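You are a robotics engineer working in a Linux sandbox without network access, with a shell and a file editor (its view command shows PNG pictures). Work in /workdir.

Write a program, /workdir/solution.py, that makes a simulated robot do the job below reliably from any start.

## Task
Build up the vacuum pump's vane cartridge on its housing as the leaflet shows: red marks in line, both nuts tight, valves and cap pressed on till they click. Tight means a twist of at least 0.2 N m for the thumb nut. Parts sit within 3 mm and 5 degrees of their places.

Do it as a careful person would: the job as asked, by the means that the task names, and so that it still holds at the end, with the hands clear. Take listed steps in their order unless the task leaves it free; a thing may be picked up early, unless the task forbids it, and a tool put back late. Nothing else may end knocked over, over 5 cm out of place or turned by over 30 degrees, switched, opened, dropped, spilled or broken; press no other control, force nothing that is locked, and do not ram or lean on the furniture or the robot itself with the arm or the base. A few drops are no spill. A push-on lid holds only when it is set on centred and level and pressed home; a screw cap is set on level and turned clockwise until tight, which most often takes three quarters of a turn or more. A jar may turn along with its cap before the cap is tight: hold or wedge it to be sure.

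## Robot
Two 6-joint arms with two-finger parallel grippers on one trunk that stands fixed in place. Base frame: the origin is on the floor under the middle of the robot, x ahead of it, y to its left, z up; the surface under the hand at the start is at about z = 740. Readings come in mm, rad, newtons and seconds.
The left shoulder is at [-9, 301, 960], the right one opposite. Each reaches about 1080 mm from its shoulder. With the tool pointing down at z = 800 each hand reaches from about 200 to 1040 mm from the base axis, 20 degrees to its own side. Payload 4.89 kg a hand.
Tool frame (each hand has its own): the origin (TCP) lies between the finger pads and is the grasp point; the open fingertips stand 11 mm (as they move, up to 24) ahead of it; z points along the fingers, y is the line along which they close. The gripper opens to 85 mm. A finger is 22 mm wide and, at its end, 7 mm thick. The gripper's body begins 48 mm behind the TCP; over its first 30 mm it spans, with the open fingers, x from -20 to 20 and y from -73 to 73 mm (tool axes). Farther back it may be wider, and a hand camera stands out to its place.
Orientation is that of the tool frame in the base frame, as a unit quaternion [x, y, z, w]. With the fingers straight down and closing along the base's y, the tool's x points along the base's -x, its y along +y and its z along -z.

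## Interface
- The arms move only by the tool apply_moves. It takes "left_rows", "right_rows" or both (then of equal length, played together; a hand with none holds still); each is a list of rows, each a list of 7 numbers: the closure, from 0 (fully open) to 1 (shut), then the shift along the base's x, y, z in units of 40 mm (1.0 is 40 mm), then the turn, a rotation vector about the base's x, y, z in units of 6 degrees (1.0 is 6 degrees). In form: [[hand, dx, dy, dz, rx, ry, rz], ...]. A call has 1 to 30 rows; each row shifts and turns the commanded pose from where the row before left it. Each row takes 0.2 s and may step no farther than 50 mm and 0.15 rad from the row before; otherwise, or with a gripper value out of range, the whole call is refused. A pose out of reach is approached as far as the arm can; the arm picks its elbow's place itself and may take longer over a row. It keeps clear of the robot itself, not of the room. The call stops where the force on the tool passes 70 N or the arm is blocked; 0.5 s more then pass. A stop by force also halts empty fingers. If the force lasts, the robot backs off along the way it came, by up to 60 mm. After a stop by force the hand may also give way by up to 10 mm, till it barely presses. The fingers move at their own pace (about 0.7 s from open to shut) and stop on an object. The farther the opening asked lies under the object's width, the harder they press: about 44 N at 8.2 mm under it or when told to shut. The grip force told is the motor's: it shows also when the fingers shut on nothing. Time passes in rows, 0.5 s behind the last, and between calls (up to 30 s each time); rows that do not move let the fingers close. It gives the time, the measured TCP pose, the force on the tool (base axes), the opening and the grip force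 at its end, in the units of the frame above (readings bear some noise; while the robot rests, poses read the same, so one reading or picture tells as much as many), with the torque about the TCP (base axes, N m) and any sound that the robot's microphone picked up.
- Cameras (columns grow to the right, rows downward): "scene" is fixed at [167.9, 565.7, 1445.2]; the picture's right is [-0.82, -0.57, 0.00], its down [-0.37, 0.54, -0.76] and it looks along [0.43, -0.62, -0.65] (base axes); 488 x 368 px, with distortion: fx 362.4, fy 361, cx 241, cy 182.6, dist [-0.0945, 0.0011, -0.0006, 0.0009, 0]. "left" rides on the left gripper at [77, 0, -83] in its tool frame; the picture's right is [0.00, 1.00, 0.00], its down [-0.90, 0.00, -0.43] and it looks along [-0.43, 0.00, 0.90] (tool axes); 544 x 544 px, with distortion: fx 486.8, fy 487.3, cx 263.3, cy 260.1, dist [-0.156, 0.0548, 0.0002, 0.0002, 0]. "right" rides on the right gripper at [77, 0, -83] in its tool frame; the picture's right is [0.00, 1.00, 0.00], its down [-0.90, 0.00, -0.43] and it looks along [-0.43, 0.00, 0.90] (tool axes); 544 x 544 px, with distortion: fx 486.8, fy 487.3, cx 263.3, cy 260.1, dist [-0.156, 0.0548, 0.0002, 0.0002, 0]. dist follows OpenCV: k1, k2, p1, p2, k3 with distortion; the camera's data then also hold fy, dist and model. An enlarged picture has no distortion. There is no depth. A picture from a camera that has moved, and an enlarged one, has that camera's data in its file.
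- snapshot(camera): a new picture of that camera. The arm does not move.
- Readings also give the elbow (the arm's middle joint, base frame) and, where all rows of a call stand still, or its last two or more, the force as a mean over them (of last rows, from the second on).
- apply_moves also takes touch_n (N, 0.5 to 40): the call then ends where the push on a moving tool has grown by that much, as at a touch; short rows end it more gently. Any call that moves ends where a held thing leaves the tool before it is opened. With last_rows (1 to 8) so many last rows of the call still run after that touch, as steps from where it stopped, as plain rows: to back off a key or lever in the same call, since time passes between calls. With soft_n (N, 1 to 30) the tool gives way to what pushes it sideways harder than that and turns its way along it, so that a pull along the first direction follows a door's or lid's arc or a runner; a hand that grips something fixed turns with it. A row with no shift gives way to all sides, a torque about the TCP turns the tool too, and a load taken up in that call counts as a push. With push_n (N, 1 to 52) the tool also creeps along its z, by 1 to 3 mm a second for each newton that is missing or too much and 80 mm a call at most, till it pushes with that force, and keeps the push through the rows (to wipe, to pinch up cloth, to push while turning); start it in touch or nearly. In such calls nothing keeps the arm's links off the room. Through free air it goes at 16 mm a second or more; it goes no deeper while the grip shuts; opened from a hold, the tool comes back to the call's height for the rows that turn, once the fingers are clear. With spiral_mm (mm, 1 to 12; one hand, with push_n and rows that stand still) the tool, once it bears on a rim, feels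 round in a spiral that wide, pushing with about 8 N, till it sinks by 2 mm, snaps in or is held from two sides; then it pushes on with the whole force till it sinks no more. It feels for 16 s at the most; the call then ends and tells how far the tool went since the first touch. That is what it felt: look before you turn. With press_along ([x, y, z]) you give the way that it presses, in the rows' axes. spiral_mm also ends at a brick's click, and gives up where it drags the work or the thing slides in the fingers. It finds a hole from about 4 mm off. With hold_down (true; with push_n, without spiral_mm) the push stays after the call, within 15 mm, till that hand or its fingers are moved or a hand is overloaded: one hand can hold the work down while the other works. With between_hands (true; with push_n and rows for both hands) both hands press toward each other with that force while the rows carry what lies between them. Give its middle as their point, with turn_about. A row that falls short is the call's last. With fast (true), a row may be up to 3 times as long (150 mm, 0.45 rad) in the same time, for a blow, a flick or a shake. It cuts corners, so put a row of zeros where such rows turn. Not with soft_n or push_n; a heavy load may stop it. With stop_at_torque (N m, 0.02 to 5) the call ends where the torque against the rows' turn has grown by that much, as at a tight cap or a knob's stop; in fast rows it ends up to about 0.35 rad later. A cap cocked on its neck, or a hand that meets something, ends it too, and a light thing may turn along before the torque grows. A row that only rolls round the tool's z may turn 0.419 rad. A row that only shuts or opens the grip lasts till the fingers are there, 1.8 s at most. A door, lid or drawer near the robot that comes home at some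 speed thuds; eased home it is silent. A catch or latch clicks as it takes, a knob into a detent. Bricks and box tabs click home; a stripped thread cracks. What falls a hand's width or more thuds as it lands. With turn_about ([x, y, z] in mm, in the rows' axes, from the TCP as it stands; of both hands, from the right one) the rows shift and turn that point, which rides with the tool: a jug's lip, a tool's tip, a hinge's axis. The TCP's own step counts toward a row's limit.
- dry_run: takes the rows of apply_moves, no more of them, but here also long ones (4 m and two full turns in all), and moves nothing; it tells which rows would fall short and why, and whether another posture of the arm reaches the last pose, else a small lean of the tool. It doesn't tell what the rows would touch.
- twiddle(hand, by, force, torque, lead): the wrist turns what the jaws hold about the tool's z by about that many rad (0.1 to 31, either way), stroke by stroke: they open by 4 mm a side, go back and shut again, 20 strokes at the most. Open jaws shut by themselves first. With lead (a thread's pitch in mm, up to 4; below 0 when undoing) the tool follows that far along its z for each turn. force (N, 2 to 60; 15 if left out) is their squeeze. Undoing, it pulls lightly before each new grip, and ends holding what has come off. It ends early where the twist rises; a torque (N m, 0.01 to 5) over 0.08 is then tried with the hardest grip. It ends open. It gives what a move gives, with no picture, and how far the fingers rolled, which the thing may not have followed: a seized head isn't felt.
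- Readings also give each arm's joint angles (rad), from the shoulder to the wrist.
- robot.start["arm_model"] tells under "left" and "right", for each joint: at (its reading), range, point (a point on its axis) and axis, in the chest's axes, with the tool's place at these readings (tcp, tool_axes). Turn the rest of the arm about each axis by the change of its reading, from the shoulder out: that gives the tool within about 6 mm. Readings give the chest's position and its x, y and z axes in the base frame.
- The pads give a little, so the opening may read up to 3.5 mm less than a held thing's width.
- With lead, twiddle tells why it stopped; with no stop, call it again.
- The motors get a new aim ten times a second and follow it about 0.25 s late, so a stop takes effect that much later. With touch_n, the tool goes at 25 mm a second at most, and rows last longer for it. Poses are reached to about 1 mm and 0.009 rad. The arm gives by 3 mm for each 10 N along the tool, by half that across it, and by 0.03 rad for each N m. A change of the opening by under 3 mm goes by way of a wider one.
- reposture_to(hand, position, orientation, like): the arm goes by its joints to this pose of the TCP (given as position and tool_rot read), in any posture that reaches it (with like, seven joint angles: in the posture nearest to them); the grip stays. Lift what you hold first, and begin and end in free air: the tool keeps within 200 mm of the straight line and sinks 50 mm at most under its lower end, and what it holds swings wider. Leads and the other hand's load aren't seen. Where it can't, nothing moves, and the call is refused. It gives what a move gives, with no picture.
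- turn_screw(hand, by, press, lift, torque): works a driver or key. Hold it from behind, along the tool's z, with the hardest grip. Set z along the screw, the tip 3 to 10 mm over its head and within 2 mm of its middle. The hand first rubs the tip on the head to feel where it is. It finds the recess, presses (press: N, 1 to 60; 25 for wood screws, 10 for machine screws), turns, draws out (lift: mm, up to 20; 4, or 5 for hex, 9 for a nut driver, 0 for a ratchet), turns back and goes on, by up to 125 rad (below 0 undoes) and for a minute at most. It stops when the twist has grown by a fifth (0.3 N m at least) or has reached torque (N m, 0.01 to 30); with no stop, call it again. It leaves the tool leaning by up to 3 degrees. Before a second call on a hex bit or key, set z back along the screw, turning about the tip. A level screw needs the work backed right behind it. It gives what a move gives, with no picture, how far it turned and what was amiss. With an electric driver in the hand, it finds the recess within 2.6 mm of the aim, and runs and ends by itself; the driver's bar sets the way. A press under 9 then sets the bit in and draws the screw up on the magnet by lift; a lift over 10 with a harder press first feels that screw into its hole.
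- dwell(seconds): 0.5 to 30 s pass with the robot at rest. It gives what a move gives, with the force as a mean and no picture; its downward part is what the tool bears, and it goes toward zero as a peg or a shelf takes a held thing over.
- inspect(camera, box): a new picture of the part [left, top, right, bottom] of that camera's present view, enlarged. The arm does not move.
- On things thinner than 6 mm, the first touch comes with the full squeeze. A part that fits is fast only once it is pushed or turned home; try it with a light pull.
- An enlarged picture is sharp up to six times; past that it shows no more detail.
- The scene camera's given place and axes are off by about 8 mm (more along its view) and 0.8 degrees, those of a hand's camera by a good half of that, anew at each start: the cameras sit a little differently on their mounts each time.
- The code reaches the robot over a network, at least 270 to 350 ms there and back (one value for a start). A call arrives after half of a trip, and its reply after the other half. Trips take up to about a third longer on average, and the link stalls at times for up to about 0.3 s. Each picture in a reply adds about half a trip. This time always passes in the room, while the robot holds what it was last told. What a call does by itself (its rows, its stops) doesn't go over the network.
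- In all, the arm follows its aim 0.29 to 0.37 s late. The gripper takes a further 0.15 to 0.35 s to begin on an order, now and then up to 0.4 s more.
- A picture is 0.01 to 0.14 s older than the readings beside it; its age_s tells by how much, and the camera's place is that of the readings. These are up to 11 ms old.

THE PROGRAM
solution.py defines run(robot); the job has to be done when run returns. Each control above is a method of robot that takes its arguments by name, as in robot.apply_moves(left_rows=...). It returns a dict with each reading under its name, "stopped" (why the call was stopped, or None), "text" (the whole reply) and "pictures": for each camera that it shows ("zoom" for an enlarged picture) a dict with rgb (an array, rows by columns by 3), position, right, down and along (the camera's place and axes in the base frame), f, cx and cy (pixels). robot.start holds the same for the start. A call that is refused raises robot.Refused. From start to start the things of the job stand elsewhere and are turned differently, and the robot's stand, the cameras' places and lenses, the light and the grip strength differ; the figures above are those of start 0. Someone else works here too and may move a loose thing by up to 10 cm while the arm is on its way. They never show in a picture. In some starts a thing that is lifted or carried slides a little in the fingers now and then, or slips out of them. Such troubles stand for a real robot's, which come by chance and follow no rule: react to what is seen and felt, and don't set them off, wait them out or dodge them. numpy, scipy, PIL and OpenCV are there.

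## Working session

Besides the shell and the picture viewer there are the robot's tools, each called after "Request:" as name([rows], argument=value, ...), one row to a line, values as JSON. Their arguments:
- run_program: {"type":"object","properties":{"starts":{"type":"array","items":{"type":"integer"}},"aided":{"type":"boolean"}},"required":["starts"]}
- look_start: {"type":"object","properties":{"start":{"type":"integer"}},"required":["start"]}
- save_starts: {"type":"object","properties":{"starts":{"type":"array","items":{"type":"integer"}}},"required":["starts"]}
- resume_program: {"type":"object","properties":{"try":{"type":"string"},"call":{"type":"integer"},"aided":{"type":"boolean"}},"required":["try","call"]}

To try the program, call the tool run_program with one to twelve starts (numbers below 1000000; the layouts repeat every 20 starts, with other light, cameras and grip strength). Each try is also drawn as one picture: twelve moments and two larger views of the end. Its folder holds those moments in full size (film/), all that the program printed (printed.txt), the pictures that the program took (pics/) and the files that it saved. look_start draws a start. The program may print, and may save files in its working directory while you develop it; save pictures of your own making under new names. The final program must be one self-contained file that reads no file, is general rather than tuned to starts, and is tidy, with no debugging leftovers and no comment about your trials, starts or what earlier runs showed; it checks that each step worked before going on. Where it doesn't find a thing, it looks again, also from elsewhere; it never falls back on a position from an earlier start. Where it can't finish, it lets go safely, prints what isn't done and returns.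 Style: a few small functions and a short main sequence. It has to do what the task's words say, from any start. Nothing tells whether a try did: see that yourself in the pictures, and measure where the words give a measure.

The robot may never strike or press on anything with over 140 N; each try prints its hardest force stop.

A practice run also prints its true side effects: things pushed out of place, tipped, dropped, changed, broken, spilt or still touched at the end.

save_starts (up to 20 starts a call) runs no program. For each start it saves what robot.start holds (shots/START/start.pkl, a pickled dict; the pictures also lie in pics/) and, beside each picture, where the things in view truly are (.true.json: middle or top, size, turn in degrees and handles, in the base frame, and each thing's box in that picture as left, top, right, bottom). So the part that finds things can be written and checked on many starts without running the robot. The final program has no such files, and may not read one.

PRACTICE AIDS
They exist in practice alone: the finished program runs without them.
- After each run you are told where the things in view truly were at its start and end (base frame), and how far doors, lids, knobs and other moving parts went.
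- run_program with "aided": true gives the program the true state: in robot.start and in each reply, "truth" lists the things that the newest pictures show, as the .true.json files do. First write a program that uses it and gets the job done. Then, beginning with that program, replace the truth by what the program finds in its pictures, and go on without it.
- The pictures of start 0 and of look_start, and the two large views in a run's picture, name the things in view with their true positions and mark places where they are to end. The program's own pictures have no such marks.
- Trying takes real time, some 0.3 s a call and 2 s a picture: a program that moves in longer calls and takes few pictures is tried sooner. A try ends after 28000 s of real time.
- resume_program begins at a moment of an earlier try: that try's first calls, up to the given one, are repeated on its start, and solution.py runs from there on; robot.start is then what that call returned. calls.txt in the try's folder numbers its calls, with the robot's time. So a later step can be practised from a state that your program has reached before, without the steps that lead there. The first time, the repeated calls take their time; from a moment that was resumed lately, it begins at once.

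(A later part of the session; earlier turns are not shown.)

```bash
cd /workdir && cp -r src dev/src_v6 && wc -l src/*.py && cat src/f_job.py
```

```text
  332 src/a_shapes.py
  473 src/b_vision.py
  244 src/c_bench.py
  146 src/d_arm.py
  207 src/e_plan.py
  521 src/f_job.py
 1923 total


# ---------------------------------------------------------------- the job

STEPS = [
    Step(SEAL, 0, 0, -9, (SHAFT_TOP, 0), 0),
    Step(TALL_ROTOR, 0, 0, 0, (SHAFT_TOP,)),
    Step(TALL_STATOR, 0, 0, 0, (STUD_TOP,)),
    *[Step(TALL_VANE, x, 0, 0, (24,), 24) for x in (-14.4, 14.4)],
    Step(MIDDLE_PLATE, 0, 0, 24, (STUD_TOP,)),
    Step(SHORT_ROTOR, 0, 0, 34, (SHAFT_TOP,)),
    Step(SHORT_STATOR, 0, 0, 34, (STUD_TOP,)),
    *[Step(SHORT_VANE, x, 0, 34, (50,), 50) for x in (-14.4, 14.4)],
    Step(COVER, 0, 0, 50, (STUD_TOP,)),
    *[Step(DOWEL, x, y, -11.8, (62,), 62) for x, y in DOWEL_HOLES],
    *[Step(COLLAR, x, y, 62, (STUD_TOP,)) for x, y in STUDS],
    *[Step(NUT, x, y, 72, (STUD_TOP,), finish="screw") for x, y in STUDS],
    Step(CAP, 0, 0, 62, (67,), finish="click"),
    *[Step(VALVE, x, y, 62, (68.3,), finish="click") for x, y in NIPPLES],
]

SURVEY = {"right": [(450, -170, 0, 10), (450, -370, -10, 10), (450, -370, -65, 0), (600, -370, -45, 0),
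                    (730, -340, -15, 0), (610, -220, 0, 10), (760, -170, 0, 10), (745, -40, 0, 10)],
          "left": [(450, 250, 0, 10), (450, 40, 0, 10), (600, 90, 0, 10), (600, 280, 0, 10), (730, 210, 10, 0)]}
BENCH_HEIGHT = 740.0
ATTEMPTS = 16
SEATED = 2.2       # how far over its seat a part may seem to be when it is home
THREAD = 6.0       # how far over its seat a nut meets the thread
NUT_TORQUE, TIGHT = 0.35, 0.27  # N m: the twist asked for, and the least that is accepted


def survey_poses(arm, offset):
    return [pose(x - offset, y, 1080 - offset, yaw, pitch) @ DOWN for x, y, yaw, pitch in SURVEY[arm.side]]


class Job:
    def __init__(self, robot):
        self.robot, self.arms = robot, [Arm(robot, "right"), Arm(robot, "left")]
        self.bench, self.arm, self.todo = None, self.arms[1], list(STEPS)
        self.site = self.arm.tool  # where a part was last taken from

    # ---- getting about

    def use(self, arm):
        """Send the other arm to its rest before this one works."""
        if self.arm is not arm:
            self.travel(self.arm.rest)
        self.arm = arm

    def above(self, tool):
        """The pose over this one at which the hand and its load clear the studs."""
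        hang = max(25, np.linalg.norm(self.arm.held.pose[:3, 3])) if self.arm.held else 25
        return raised(tool, max(0, self.bench.housing[2, 3] + STUD_TOP + 14 + hang - tool[2, 3]))

    def refuge(self, tool):
        """The nearest upright pose at which the hand may turn, clear of the leaflet and the wall."""
        x, y, z = tool[:3, 3]
        x, y = min(x, self.bench.housing[0, 3] + 40 + 0.5 * (z - 900)), max(y, self.bench.walls[1].pose[1, 3] + 320)
        return pose(x, y, z, self.arm.twist(tool) - self.arm.twist(pose(x, y, z) @ DOWN)) @ DOWN

    def travel(self, goal):
        arm = self.arm
        if self.bench is None:
            return arm.move(goal)
        start, end = self.above(arm.tool), self.above(goal)
        if apart(start, end) < 15 and np.linalg.norm(turn_between(start, end)) < 10:
            return arm.move(goal)
        return arm.move(start, self.refuge(start), self.refuge(end), end, goal)

    def approach(self, goal):
        """Travel to a pose that work starts from; a move ends early where it touches the edge of the reach."""
        for _ in range(2):
            self.travel(goal)
            if apart(self.arm.tool, goal) < 15:
                return
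            say("FELL SHORT", self.arm.tool[:3, 3], goal[:3, 3])
            self.arm.move(self.refuge(self.above(self.arm.tool)))
        raise Trouble(f"the {self.arm.side} arm does not reach far enough")

    def look_from(self, arm, tool):
        self.use(arm)
        arm.opening = FULL_OPENING
        self.travel(tool)
        return arm.snapshot()

    # ---- finding things

    def calibrate(self, guess):
        """Look at the housing from several sides, to learn its pose and the camera's mount."""
        arm, point, views = self.arm, guess[:3, 3], []
        ahead = -arm.twist(pose(*point) @ DOWN)
        level = [pose(*point + 130 * UP, ahead + turn) @ DOWN for turn in (-80, 80)]
        for tool in (aimed(point, 250, ahead, 12), level[0], aimed(point, 250, ahead, -20, 55),
                     aimed(point, 250, ahead, -20, -55), level[1]):
            arm.move(tool)
            views.append(arm.close_up(point + 10 * UP, 85))
        found = calibrate(views, guess)
        say(arm.side, "housing", found.pose[:3, 3], heading(found.pose), found.score)
        if found.score < 0.5:
            raise Trouble(f"the {arm.side} camera does not make out the housing")
        arm.housing = found.pose
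        return views

    def map_bench(self, offset):
        right, left = self.arms
        views = [self.look_from(right, tool) for tool in survey_poses(right, offset)]
        found = strongest([part for view in views for part in housings(view, BENCH_HEIGHT)])
        if not found:
            raise Trouble("the housing is not in sight")
        close = self.calibrate(found[0].pose)
        views += [self.look_from(left, tool) for tool in survey_poses(left, offset)]
        close += self.calibrate(right.housing)
        self.bench = Bench(right.housing, views)
        for view in views + close:
            self.bench.observe(view, self.wanted())
        for view in close:
            if self.lacks(SHORT_VANE):
                self.bench.search_top(view, self.bench.flange, [SHORT_VANE])
        say("parts", [(p.kind.name, int(p.pose[0, 3]), int(p.pose[1, 3]), round(float(p.score), 2)) for p in self.bench.parts])

    def explore(self):
        """Map the bench; where that fails, once more from other places."""
        try:
            self.map_bench(0)
        except Trouble as trouble:
            print(f"{trouble}; looking again")
            self.map_bench(40)

    def wanted(self):
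        return [step.kind for step in self.todo]

    def nearest(self, point):
        """Take the arm into use that looks best at a point."""
        self.use(self.arms[int(point[1] > 100)])
        return self.arm

    def vantage(self, part, yaws, *tools):
        """Of some tool poses and those that look at a part from some sides, the first with a good view."""
        aims = [self.refuge(self.above(aimed(part.pose[:3, 3], 230, yaw))) for yaw in yaws]
        return max([*tools, *filter(self.arm.reaches, aims)], default=None,
                   key=lambda tool: min(0.7, self.bench.visible(part, tool)))

    def examine(self, part, radius):
        """See from three sides how a part lies that is thought to be within a radius of some pose."""
        arm, bench, views = self.nearest(part.middle), self.bench, []
        for yaws in ((-90, -130, -50), (0, -25, 25), (90, 130, 50)):
            if (tool := self.vantage(part, yaws)) is not None:
                arm.opening = FULL_OPENING
                self.travel(tool)
                views.append(arm.close_up(part.middle, max(part.size[0], part.size[3] / 2) + radius + 10))
        seen = bench.make_out(views, part.kind.upright, part.middle, radius, part) if views else replace(part, score=0)
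        say("examined", part.kind.name, part.middle, radius, seen.kind.size[3], seen.middle, round(leaning(seen.pose)), seen.score, views=views, parts=[seen], ctx=(self, part, radius))
        confirmed = seen.score >= 0.55 and seen.kind.upright is part.kind.upright
        bench.forget(part, doubt=not confirmed)
        if seen.score >= 0.55:
            bench.keep([seen := replace(seen, score=max(seen.score, 0.7))], certain=seen.score > 0.7)
        return seen if confirmed and seen in bench.parts else None

    def lookouts(self, kind):
        """Arms and poses to look from: round the hand and its last pick, at unknown things, everywhere."""
        unknown = [thing.pose for thing in self.bench.clutter if thing.pose[1, 3] < 340
                   and abs(max(thing.size[:2]) - max(kind.size[0], kind.height / 2)) < 12]
        spots = [(self.arm.tool, (0,)), (self.site, (0, 80, -80)), *[(spot, (0,)) for spot in unknown],
                 (self.bench.housing, (0, 80, -80))]
        for spot, yaws in spots:
            arm = self.nearest(spot[:3, 3])
            yield from ((arm, self.refuge(aimed([*spot[:2, 3], self.bench.z], 350, yaw))) for yaw in yaws)
        for offset in (0, 40):
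            for arm in sorted(self.arms, key=lambda arm: arm is not self.arm):
                yield from ((arm, tool) for tool in survey_poses(arm, offset))

    def search(self, view, kind):
        """Go over a picture for a kind in any posture, enlarging the fixtures and what has its colour."""
        arm, bench, clues = self.arm, self.bench, []
        bench.upset.add(kind)
        bench.observe(view, self.wanted())
        say("search", kind.name, [(p.kind.size, p.pose[:3, 3].round(), round(float(p.score), 2)) for p in bench.parts_of(kind)], np.array(bench.clues(view, kind)).round().tolist(), view=view, parts=bench.parts)
        for spot in bench.clues(view, kind) * self.lacks(kind):
            clues += bench.clues(arm.close_up(spot, max(kind.size[0], kind.height / 2) + 22), kind)[:1]
        for fixture, supports in ((bench.rack, [bench.rack]), (bench.flange, [bench.flange, bench.top()])):
            if self.lacks(kind) and (kind is DOWEL or not clues) and bench.in_view(view, fixture):
                close = arm.close_up(apply(fixture.pose, 25 * UP), fixture.size[0] + 25)
                if kind is DOWEL and fixture is bench.rack:
                    bench.keep(bench.racked_pins(close))
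                    clues += [pin.middle for pin in bench.empty_sleeves() if not bench.doubted(kind, pin.middle)]
                for support in supports * (not clues):
                    bench.search_top(close, support, [kind, *FALLEN.get(kind, [])])
                say("search", kind.name, [(p.kind.size, p.pose[:3, 3].round(), round(float(p.score), 2)) for p in bench.parts_of(kind)], view=close, parts=bench.parts)
        shape = FALLEN[kind][0] if kind is DOWEL else kind
        for spot in clues:
            if self.lacks(kind):
                self.examine(Part(shape, pose(*spot - shape.height / 2 * UP)), 8 + shape.size[0] / 2)

    def lacks(self, kind):
        return len(self.bench.parts_of(kind)) < self.wanted().count(kind)

    def locate(self, kind):
        """The next part of a kind to take; if too few are known, they are searched for first."""
        for _ in range(2):
            bench, lookouts = self.bench, self.lookouts(kind)
            while self.lacks(kind) and (lookout := next(lookouts, None)):
                self.search(self.look_from(*lookout), kind)
            if bench.parts_of(kind):
                return max(bench.parts_of(kind), key=lambda part: part.score + overlap(part, bench.top()))
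            bench.doubts = []
        raise Missing(f"no {kind.name} can be found")

    # ---- planning

    def seat(self, arm, step):
        """A step's pose as an arm sees it; the vanes go where their rotor's slots are."""
        frame = self.bench.rotor if step.kind in (TALL_VANE, SHORT_VANE) and step.gates else np.eye(4)
        return arm.housing @ frame @ pose(step.x, step.y, step.z)

    def asides(self, kind, part=None):
        """Places in the open where a part can be set down, to be gripped anew."""
        bench = self.bench
        if kind is DOWEL:
            spots = [apply(inverse(bench.housing), pin.pose[:3, 3]) for pin in bench.empty_sleeves()]
            return [Step(kind, x, y, z, (z + SLEEVE_DEPTH,), z + SLEEVE_DEPTH) for x, y, z in spots]
        return [Step(kind, x, y, -HOUSING_HEIGHT, (), period=180 * bool(kind.righted), gap=12)
                for x, y in bench.free_spots(kind, part)]

    def plan(self, part, step):
        """An arm, a grip and where it takes the part: to its place if possible, else a stage nearer."""
        kind, ways = part.kind, [(partial(plain_grips, part.kind, False), self.asides(part.kind, part))]
        if kind.righted:
            ways.insert(0, (partial(turning_grips, kind), [step] * (step.kind is DOWEL) + self.asides(kind.righted, part)))
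        elif kind is DOWEL or not part.tilted:
            ways.insert(0, (partial(plain_grips, kind, True), [step]))
        arms = sorted(self.arms, key=lambda arm: np.linalg.norm(part.pose[:3, 3] - arm.base) + 130 * (arm.side == "left"))
        for batches, goals in ways:
            for goal, arm in product(goals, arms):
                if grip := best_grip(arm, part, batches(), self.bench, goal, self.seat(arm, goal)):
                    return arm, grip, goal
        return min(arms, key=lambda arm: not in_reach(arm, raised(pose(*part.pose[:3, 3]) @ DOWN, 40))), None, None

    # ---- taking a part

    def revisit(self, part, step):
        """A part as it lies now, since it may have been moved or knocked over; None if it is gone."""
        if (step.kind in self.bench.upset or part.score < 0.7) and not part.sunk:
            return self.examine(part, 8)
        arm, grip, _ = self.plan(part, step)
        self.use(arm)
        upright = grip and leaning(grip.pose) < 5
        hover = self.above(grip.tool(part.pose)) if upright else self.refuge(self.above(aimed(part.pose[:3, 3], 230, 0)))
        self.bench.observe(self.look_from(arm, hover), self.wanted())
        return min(self.bench.parts_of(step.kind), key=lambda other: apart(other.pose, part.pose), default=None)

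    def fetch(self, step):
        """Take up a part for a step; gives where it is to go, or None if it had to be freed first."""
        part = self.revisit(self.locate(step.kind), step)
        if part is None:
            raise Trouble(f"the {step.kind.name} is no longer there")
        arm, grip, goal = self.plan(part, step)
        say("plan", part.kind.size, part.pose[:3, 3], heading(part.pose), arm.side, grip and ("turn" if grip.turned else "plain"), "direct" if goal is step else goal and (goal.x, goal.y))
        self.use(arm)
        self.site = part.pose
        if grip:
            self.pick(part, grip)
        else:
            self.drag(part)
        return goal

    def look_closely(self, part, *tools):
        """A part's exact pose, seen from a given pose or a better one; a fallen part's is known already."""
        arm, kind = self.arm, part.kind
        guess = raised(part.pose, arm.housing[2, 3] - self.bench.housing[2, 3])
        if kind.righted or part.tilted:
            return guess
        tool = self.vantage(part, (0, 45, -45, 90, -90, 130, -130), *tools)
        if not any(tool is given for given in tools):
            arm.opening = FULL_OPENING
        self.approach(tool)
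        view = arm.close_up(apply(guess, max(0.7 * kind.height, kind.height - 12) * UP), kind.size[0] + 16)
        seen = refind(view, kind.above(max(part.sunk - 1, kind.height - 36)), guess, 4, 6 if kind.period else 0)
        say("look", kind.name, kind.size[3], arm.side, part.pose[:3, 3], seen.pose[:3, 3] - guess[:3, 3], seen.score, view=view, parts=[seen])
        for family in FAMILIES[:2]:
            if kind in family:
                rival = identify(view, sorted(family, key=lambda other: other is not kind), seen.pose)
                if rival.score > max(0.5, seen.score + 0.1):
                    self.bench.forget(part)
                    self.bench.keep([rival])
                    raise Trouble(f"the {kind.name} is not as it seemed to be")
        if seen.score < 0.42:
            self.examine(part, 16)
            raise Trouble(f"the {kind.name} is not where it seemed to be")
        return seen.pose

    def pick(self, part, grip):
        arm, kind = self.arm, part.kind
        clear = kind.height + 3 - apply(inverse(grip.pose), [(x, 0, 24) for x in (-11, 11)])[:, 2].min()
        gap, pads, arm.opening = grip.opened - grip.width, 20 * UP, grip.opened
        place = self.look_closely(part, raised(grip.tool(part.pose), clear + 18))
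        tool, over = grip.tool(place), grip.tool(place @ pose(z=clear))
        if arm.opening != grip.opened or kind.righted or part.tilted:
            arm.opening = grip.opened
            self.approach(raised(over, 18))
        room = min(clearances(arm, [tool], grip.points(gap), self.bench.around(part))[0], gap / 2)
        arm.settle(over, pads, np.clip(room - 2, 0.7, 20))
        arm.move(raised(tool, -2 * (kind.height < 6)), pace=4, touch_n=5)
        if arm.tool[2, 3] - tool[2, 3] > 2.5:
            self.bench.bumps += [post(pose(*apply(arm.tool, (0, side * (grip.opened / 2 + 3), 24))), 0, 0, 3, 0) for side in (-1, 1)]
            raise Trouble(f"the fingers met something beside the {kind.name}")
        if kind.height > 6:
            arm.settle(tool, pads, 0.8 if abs(grip.pose[0, 3]) > 2 or kind.bite < 7 else 1.6)
        slip = apply(inverse(arm.tool) @ tool, pads) - pads
        arm.set_fingers(grip.width - 10)
        self.bench.forget(part, doubt=not grip.fits(arm.width))
        say("gripped", arm.width, "room", room, "grip", grip.pose[:3, 3], round(leaning(grip.pose)), grip.opened, "slip", slip)
        if not grip.fits(arm.width):
            raise Trouble(f"the fingers missed the {kind.name}")
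        arm.held = replace(grip.carried, pose=nudged(grip.carried.pose, slip * [1, 0, 1]))

    def drag(self, part):
        """Slide a part that is too hemmed in to grip out into the open."""
        arm = self.arm
        way = best_drag(arm, part, self.bench.obstacles(but=part))
        if way is None:
            self.bench.forget(part, doubt=True)
            raise Trouble(f"there is no room to take the {part.kind.name}")
        tool, shift = way
        say("drag", part.kind.name, part.pose[:3, 3], tool[:3, 3], shift)
        tool = nudged(tool, self.look_closely(part)[:3, 3] - part.pose[:3, 3])
        self.bench.forget(part, doubt=True)
        arm.opening = 0.0
        self.approach(raised(tool, 30))
        arm.settle(raised(tool, 16), 20 * UP, 0.8)
        arm.lower(tool[2, 3] - 3, 3)
        arm.move(nudged(arm.tool, shift), pace=3, push_n=6 if part.size[1] < 20 else 20)
        say("dragged", arm.tool[:3, 3] - tool[:3, 3])
        arm.move(self.above(arm.tool))

    # ---- setting a part on

    def measure_swing(self):
        """See how a long pin hangs in the fingers, as a small swing moves its end far."""
        arm, grip = self.arm, self.arm.held
        view = arm.close_up(apply(arm.tool @ grip.pose, grip.kind.height / 2 * UP), 48)
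        pads = apply(inverse(grip.pose), 20 * UP)
        seen = fit([view], grip.kind, view.tool @ grip.pose, (0.4, 0.3, 0.3, 1, 2, 0.4), 3.5, view.tool, pads)
        say("in hand", arm.width, (inverse(view.tool) @ seen.pose)[:3, 3] - grip.pose[:3, 3], turn_between(grip.pose, inverse(view.tool) @ seen.pose), seen.score, view=view, parts=[seen])
        if seen.score > 0.4:
            arm.held = replace(grip, pose=inverse(view.tool) @ seen.pose)

    def bring(self, step):
        """Carry the held part over its seat and line it up with what guides it; gives the seat."""
        arm = self.arm
        _, seat = best_setting(arm, arm.held, step, self.seat(arm, step), self.bench.obstacles())
        if seat is None:
            raise Trouble(f"the place for the {step.kind.name} is out of reach")
        self.approach(self.above(arm.held.tool(seat)))
        if step.kind is DOWEL:
            self.measure_swing()
        if not step.gates:
            arm.move(arm.held.tool(raised(seat, 32)))
        for gate in step.gates:
            tool = arm.held.tool(raised(seat, gate + 3 - step.z))
            arm.move(tool, pace=5, touch_n=6)
            if arm.tool[2, 3] - tool[2, 3] > 3:
                say("stopped before gate", arm.tool[2, 3] - tool[2, 3])
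                break
            arm.settle(tool, arm.held.pose[:3, 3], 0.65)
            say("off by", apply(arm.tool, arm.held.pose[:3, 3]) - apply(tool, arm.held.pose[:3, 3]), turn_between(tool, arm.tool))
        return seat

    def sink(self, step, seat):
        """Lower the held part, and wiggle it where it catches; gives how far it stays short."""
        arm = self.arm
        goal = arm.held.tool(raised(seat, arm.held.lift(step.surface - step.z) + THREAD * (step.finish == "screw")))
        arm.lower(goal[2, 3] - 2, 6)
        say("lowered", arm.tool[2, 3] - goal[2, 3])
        for radius, twist in ((1.6, 0), (2.4, 0.8), (3.2, 0.8)):
            if arm.tool[2, 3] - goal[2, 3] > SEATED and step.gates:
                arm.wiggle(goal[:2, 3], radius, twist * bool(step.kind.period))
                say("wiggled", arm.tool[:3, 3] - goal[:3, 3], turn_between(goal, arm.tool))
        return arm.tool[2, 3] - goal[2, 3]

    def press(self, clicks):
        """Press the held part till it has clicked."""
        arm = self.arm
        for force in (22, 34, 46):
            if arm.clicks == clicks:
                arm.move(raised(arm.tool, -force / 3 - 3), pace=2, touch_n=force)
                say("pressed", force, arm.tool[2, 3], arm.clicks - clicks)
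        return arm.clicks > clicks

    def screw(self):
        """Turn the held nut down till it is tight."""
        arm = self.arm
        for _ in range(4):
            reply = arm.note(self.robot.twiddle(hand=arm.side, by=31, force=15, torque=NUT_TORQUE, lead=1.0))
            arm.held, arm.opening = None, arm.width
            say("twiddled", arm.tool[2, 3], reply["stopped"], reply.get("fingers rolled"))
            if reply["stopped"]:
                slipped_at = re.search(r"about ([\d.]+) N m", reply["stopped"])
                return float(slipped_at[1]) > TIGHT if slipped_at else "rose to the torque" in reply["stopped"]
        return False

    def tamp(self, seat):
        """Press the seal flush with the fingertips, as it may have cocked on its pocket's rim."""
        arm = self.arm
        arm.move(raised(arm.tool, 10))
        arm.set_fingers(16)
        flush = arm.housing[2, 3] + tip_ahead(16)
        arm.lower(flush - 2, 8)
        say("tamped", arm.tool[2, 3] - flush)
        if arm.tool[2, 3] > flush + 1.8:
            arm.wiggle(seat[:2, 3], 1.2, 0)
            say("wiggled", arm.tool[2, 3] - flush)

    def put(self, step):
        """Set the held part at a place and let go; tells whether it was felt to be home."""
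        arm, clicks, entry = self.arm, self.arm.clicks, max(step.gates, default=step.z + 8)
        margin = 15 if step.kind is DOWEL else 3

        def caught():
            part = arm.tool @ arm.held.pose
            return apart(part, self.seat(arm, step)) < 4 and part[2, 3] - arm.housing[2, 3] < entry - margin

        for _ in range(3):
            seat = arm.tool @ arm.held.pose if caught() else self.bring(step)
            home = self.sink(step, raised(seat, self.seat(arm, step)[2, 3] - seat[2, 3])) < SEATED
            if home or (caught() and not step.finish):
                break
            arm.move(self.above(arm.tool))
        else:
            raise Trouble(f"the {step.kind.name} will not go into its place")
        if step.finish:
            home = self.screw() if step.finish == "screw" else self.press(clicks)
        if arm.held:
            arm.set_fingers(arm.held.width + step.gap)
        if step is STEPS[0]:
            self.tamp(seat)
        arm.move(self.above(arm.tool))
        if step not in self.todo:
            place = raised(seat, self.bench.housing[2, 3] + step.z - seat[2, 3])
            self.bench.parts.append(Part(step.kind, place, 1.0, step.surface - step.z))
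        return home

    # ---- checking

    def check(self, step, felt):
        """Look at a step's place; a part that is there but not home goes back on the map."""
        arm, bench, seat = self.arm, self.bench, self.seat(self.arm, step)
        arm.opening = FULL_OPENING
        self.travel(self.above(aimed(apply(arm.housing, 40 * UP), 190, 0, -6)))
        view = arm.close_up(apply(arm.housing, (step.z + min(step.kind.height, 74)) * UP), 62)
        seen = find_over(view, step.kind, seat, max(step.gates) - step.z + 2)
        height = seen.pose[2, 3] - seat[2, 3]
        say("check", step.kind.name, felt, (inverse(seat) @ seen.pose)[:3, 3], turn_between(seat, seen.pose)[2], seen.score, view=view, parts=[seen, Part(seen.kind, seat)])
        there = seen.score > 0.5 and height > -SEATED and shows_colour(view, seen)
        proud = there and height > SEATED + 0.6
        if not proud and (shows_colour(view, Part(step.kind, seat), expected=True) if felt else there and not step.finish):
            bench.add(Part(step.kind, bench.housing @ inverse(arm.housing) @ seat))
            bench.watch_rotor(view, arm.housing)
            say("rotor", bench.rotor[:2, 3], heading(bench.rotor))
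            return True
        if there:
            place = bench.housing @ inverse(arm.housing) @ seen.pose
            bench.parts.append(Part(step.kind, place, 1.0, max(0, step.surface - step.z - height)))
        return False

    def recover(self, step):
        """Get the hand clear and empty; tells whether the part has come to its place after all."""
        arm = self.arm
        say("recover", arm.tool[:3, 3], arm.width)
        if not arm.held:
            arm.set_fingers(max(arm.opening, arm.width + 5))
        arm.move(self.above(arm.tool))
        if arm.held:
            self.set_aside()
            return False
        return apart(arm.tool, self.bench.housing) < 70 and self.check(step, False)

    def set_aside(self):
        arm, solids = self.arm, self.bench.obstacles()
        goals = self.asides(arm.held.kind)
        if not goals:
            raise Trouble(f"there is no place to set down the {arm.held.kind.name}")
        self.put(max(goals, key=lambda goal: min(3, best_setting(arm, arm.held, goal, self.seat(arm, goal), solids)[0])))

    def complete(self, step):
        """Do one step, with as many fresh tries as it takes, within reason."""
        troubled, self.bench.bumps, self.bench.doubts = False, [], []
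        for _ in range(ATTEMPTS):
            try:
                if troubled and self.recover(step):
                    return
                troubled, goal = False, self.fetch(step)
                if goal is step and self.check(step, self.put(step)):
                    return
                if goal not in (step, None):
                    self.put(goal)
            except Trouble as trouble:
                print(trouble)
                self.bench.upset.add(step.kind)
                troubled = True
        raise Trouble(f"the {step.kind.name} could not be set in its place")

    def withdraw(self):
        """Set down whatever is still held and take the hand away."""
        with suppress(Trouble, self.robot.Refused):
            if self.arm.held:
                self.set_aside()
        with suppress(Trouble, self.robot.Refused):
            self.travel(self.arm.rest)


def run(robot):
    job = Job(robot)
    try:
        job.explore()
        while job.todo:
            checkpoint(job)
            job.complete(job.todo[0])
            job.todo.pop(0)
    except (Trouble, Missing, robot.Refused) as reason:
        print(f"Stopped, as {reason}. Not done: {', '.join(kind.name for kind in job.wanted())}.")
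    job.withdraw()
```

```bash
cd /workdir && cat src/d_arm.py
```

```text
# ---------------------------------------------------------------- the arms

DOWN = pose(pitch=180)
FULL_OPENING = 85.3
WRIST_BACK, WRIST_INSET, WRIST_LINK, FOREARM_OFFSET, ARM_REACH = 242.0, 134.0, 100.0, 127.0, 812.0
STILL = [0.0] * 6


def tip_ahead(opening):
    """How far the fingertips stand ahead of the TCP; they swing on links as they close."""
    return np.sqrt(57.5 ** 2 - (37 - (FULL_OPENING - opening) / 2) ** 2) - 33.3


def raised(matrix, height):
    return nudged(matrix, height * UP)


def aimed(point, distance, yaw, pitch=0.0, aside=0.0):
    """The tool pose from which the camera looks at a point."""
    return pose(*point, yaw, pitch) @ DOWN @ pose(pitch=-25.5) @ pose(0, aside, -distance, yaw=90) @ inverse(MOUNT)


class Arm:
    def __init__(self, robot, side):
        self.robot, self.side, self.camera = robot, side, Camera()
        self.lens = robot.start["pictures"][side]
        self.outward = 1 if side == "left" else -1
        self.base = np.add(robot.start["arm_model"][side]["point"][0], robot.start["chest position"])
        self.rest = pose(450, 370 * self.outward, 1080) @ DOWN
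        self.opening, self.clicks = FULL_OPENING, 0
        self.housing = None  # the housing's pose as this arm's camera sees it
        self.held = None     # the grip on the part in the fingers
        self.note(robot.start)

    def note(self, reply):
        self.tool = pose(*reply[self.side + "_position"])
        self.tool[:3, :3] = Rotation.from_quat(reply[self.side + "_tool_rot"]).as_matrix()
        self.width = reply[self.side + "_width"]
        self.clicks += any(sound in reply["text"] for sound in ("snap", "click"))
        return reply

    # ---- what the arm can do

    def wrist(self, tool):
        """The wrist's centre, the way its link points, and the way across the arm's plane."""
        centre = apply(tool, -WRIST_BACK * UP)
        x, y, _ = centre - self.base
        angle = np.arctan2(y, x) + self.outward * np.arcsin(min(1, WRIST_INSET / np.hypot(x, y)))
        across = np.array([-np.sin(angle), np.cos(angle), 0])
        link = np.cross(tool[:3, 2], across)
        return centre, link / np.linalg.norm(link), across

    def twist(self, tool):
        """How far the last joint is turned from its middle."""
        x, y, _ = self.wrist(tool)[1] @ tool[:3, :3]
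        return np.degrees(np.arctan2(-y, -x))

    def joints(self, tool):
        """The middles of the three housings at the end of the forearm."""
        centre, link, across = self.wrist(tool)
        inner = centre - WRIST_LINK * link
        return np.array([centre, inner, inner + self.outward * FOREARM_OFFSET * across])

    def reaches(self, tool):
        """Whether the arm gets to a pose, with its wrist clear of the other hand at its rest."""
        joints = self.joints(tool)
        span = np.sqrt(np.sum((joints[1] - self.base) ** 2) - WRIST_INSET ** 2)
        room = np.linalg.norm(joints[:, :2] - self.rest[:2, 3] * [1, -1], axis=1).min()
        return 140 < span < ARM_REACH and abs(self.twist(tool)) < 160 and room > 210

    # ---- moving

    def rows(self, start, end, pace):
        """Rows along a straight line, turning the way round that the wrist can go."""
        turn = self.twist(end) - self.twist(start)
        turn += wrap(heading(end) - heading(start) - turn)
        lean = turn_between(start, pose(yaw=-turn) @ end)
        shift = end[:3, 3] - start[:3, 3]
        count = int(max(np.linalg.norm(shift) / pace, np.hypot(turn, np.linalg.norm(lean)) / 8.2)) + 1
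        poses = [pose(yaw=turn * k / count) @ nudged(start, 0, lean * k / count) for k in range(count + 1)]
        return [[*shift / count / 40, *turn_between(a, b) / 6] for a, b in zip(poses, poses[1:])]

    def play(self, rows, **options):
        """Run rows; only a guarded move may be stopped, and nothing held may get lost."""
        rows = [[float(v) for v in (1 - self.opening / FULL_OPENING, *row)] for row in rows]
        for first in range(0, len(rows), 30):
            reply = self.note(self.robot.apply_moves(**{self.side + "_rows": rows[first:first + 30]}, **options))
            if self.held and not self.held.fits(self.width):
                name, self.held = self.held.kind.name, None
                raise Trouble(f"the {name} has left the fingers")
            if reply["stopped"] and not options:
                raise Trouble(f"the {self.side} arm {reply['stopped']}")
            if reply["stopped"]:
                break
        return reply

    def move(self, *poses, pace=45.0, **options):
        """Go through poses, with a pause at each corner so that it is not cut."""
        rows, start = [], self.tool
        for end in poses:
            if end is poses[-1] or not np.allclose(start, end, rtol=0, atol=[0.02, 0.02, 0.02, 3]):
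                rows += self.rows(start, end, pace) + [STILL] * (not options)
                start = end
        return self.play(rows, **options)

    def settle(self, tool, point, tolerance):
        """Correct the pose till a point of the tool's frame stands at its place."""
        for _ in range(4):
            error = apply(tool, point) - apply(self.tool, point)
            askew = np.linalg.norm(turn_between(self.tool, tool)) > 0.55
            if np.linalg.norm(error * [1, 1, 0.5]) < tolerance and not askew:
                break
            self.play(self.rows(self.tool, tool if askew else nudged(self.tool, error), 45))

    def lower(self, z, touch):
        """Go straight down till the TCP is at a height or the push has grown by touch newtons."""
        return self.move(raised(self.tool, min(z - self.tool[2, 3], -1.0)), pace=3, touch_n=touch)

    def wiggle(self, centre, radius, twist):
        """Push down lightly while going to and fro across a spot, each time in a new direction."""
        share = np.linspace(0, 1, 29)
        way = radius * np.sin(7 * np.pi * share) * np.exp(1j * np.pi * share)
        path = np.c_[centre[0] + way.real, centre[1] + way.imag, twist * np.sin(4 * np.pi * share)]
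        steps = np.diff(path, axis=0, prepend=[[*self.tool[:2, 3], 0]])
        return self.play([[x / 40, y / 40, 0, 0, 0, yaw / 6] for x, y, yaw in steps], push_n=5, press_along=[0, 0, -1])

    def set_fingers(self, opening):
        self.held, self.opening = None, float(np.clip(opening, 0, FULL_OPENING))
        self.play([STILL])

    # ---- looking

    def snapshot(self):
        return self.camera.view(self.robot.snapshot(camera=self.side)["pictures"][self.side], self.tool[:3, 3])

    def close_up(self, point, radius):
        """An enlarged picture of what lies within a radius of a point."""
        lens, local = self.lens, apply(inverse(self.tool @ MOUNT @ self.camera.error), point)
        flat = local[:2] / local[2]
        half = np.clip(lens["f"] * radius / local[2], 46, 270)
        middle = flat * (1 + lens["dist"][0] * flat @ flat) * lens["f"] + [lens["cx"], lens["cy"]]
        middle = np.clip(middle, half, len(lens["rgb"]) - half)
        reply = self.robot.inspect(camera=self.side, box=[float(v) for v in (*middle - half, *middle + half)])
        return self.camera.view(reply["pictures"]["zoom"], self.tool[:3, 3])
```

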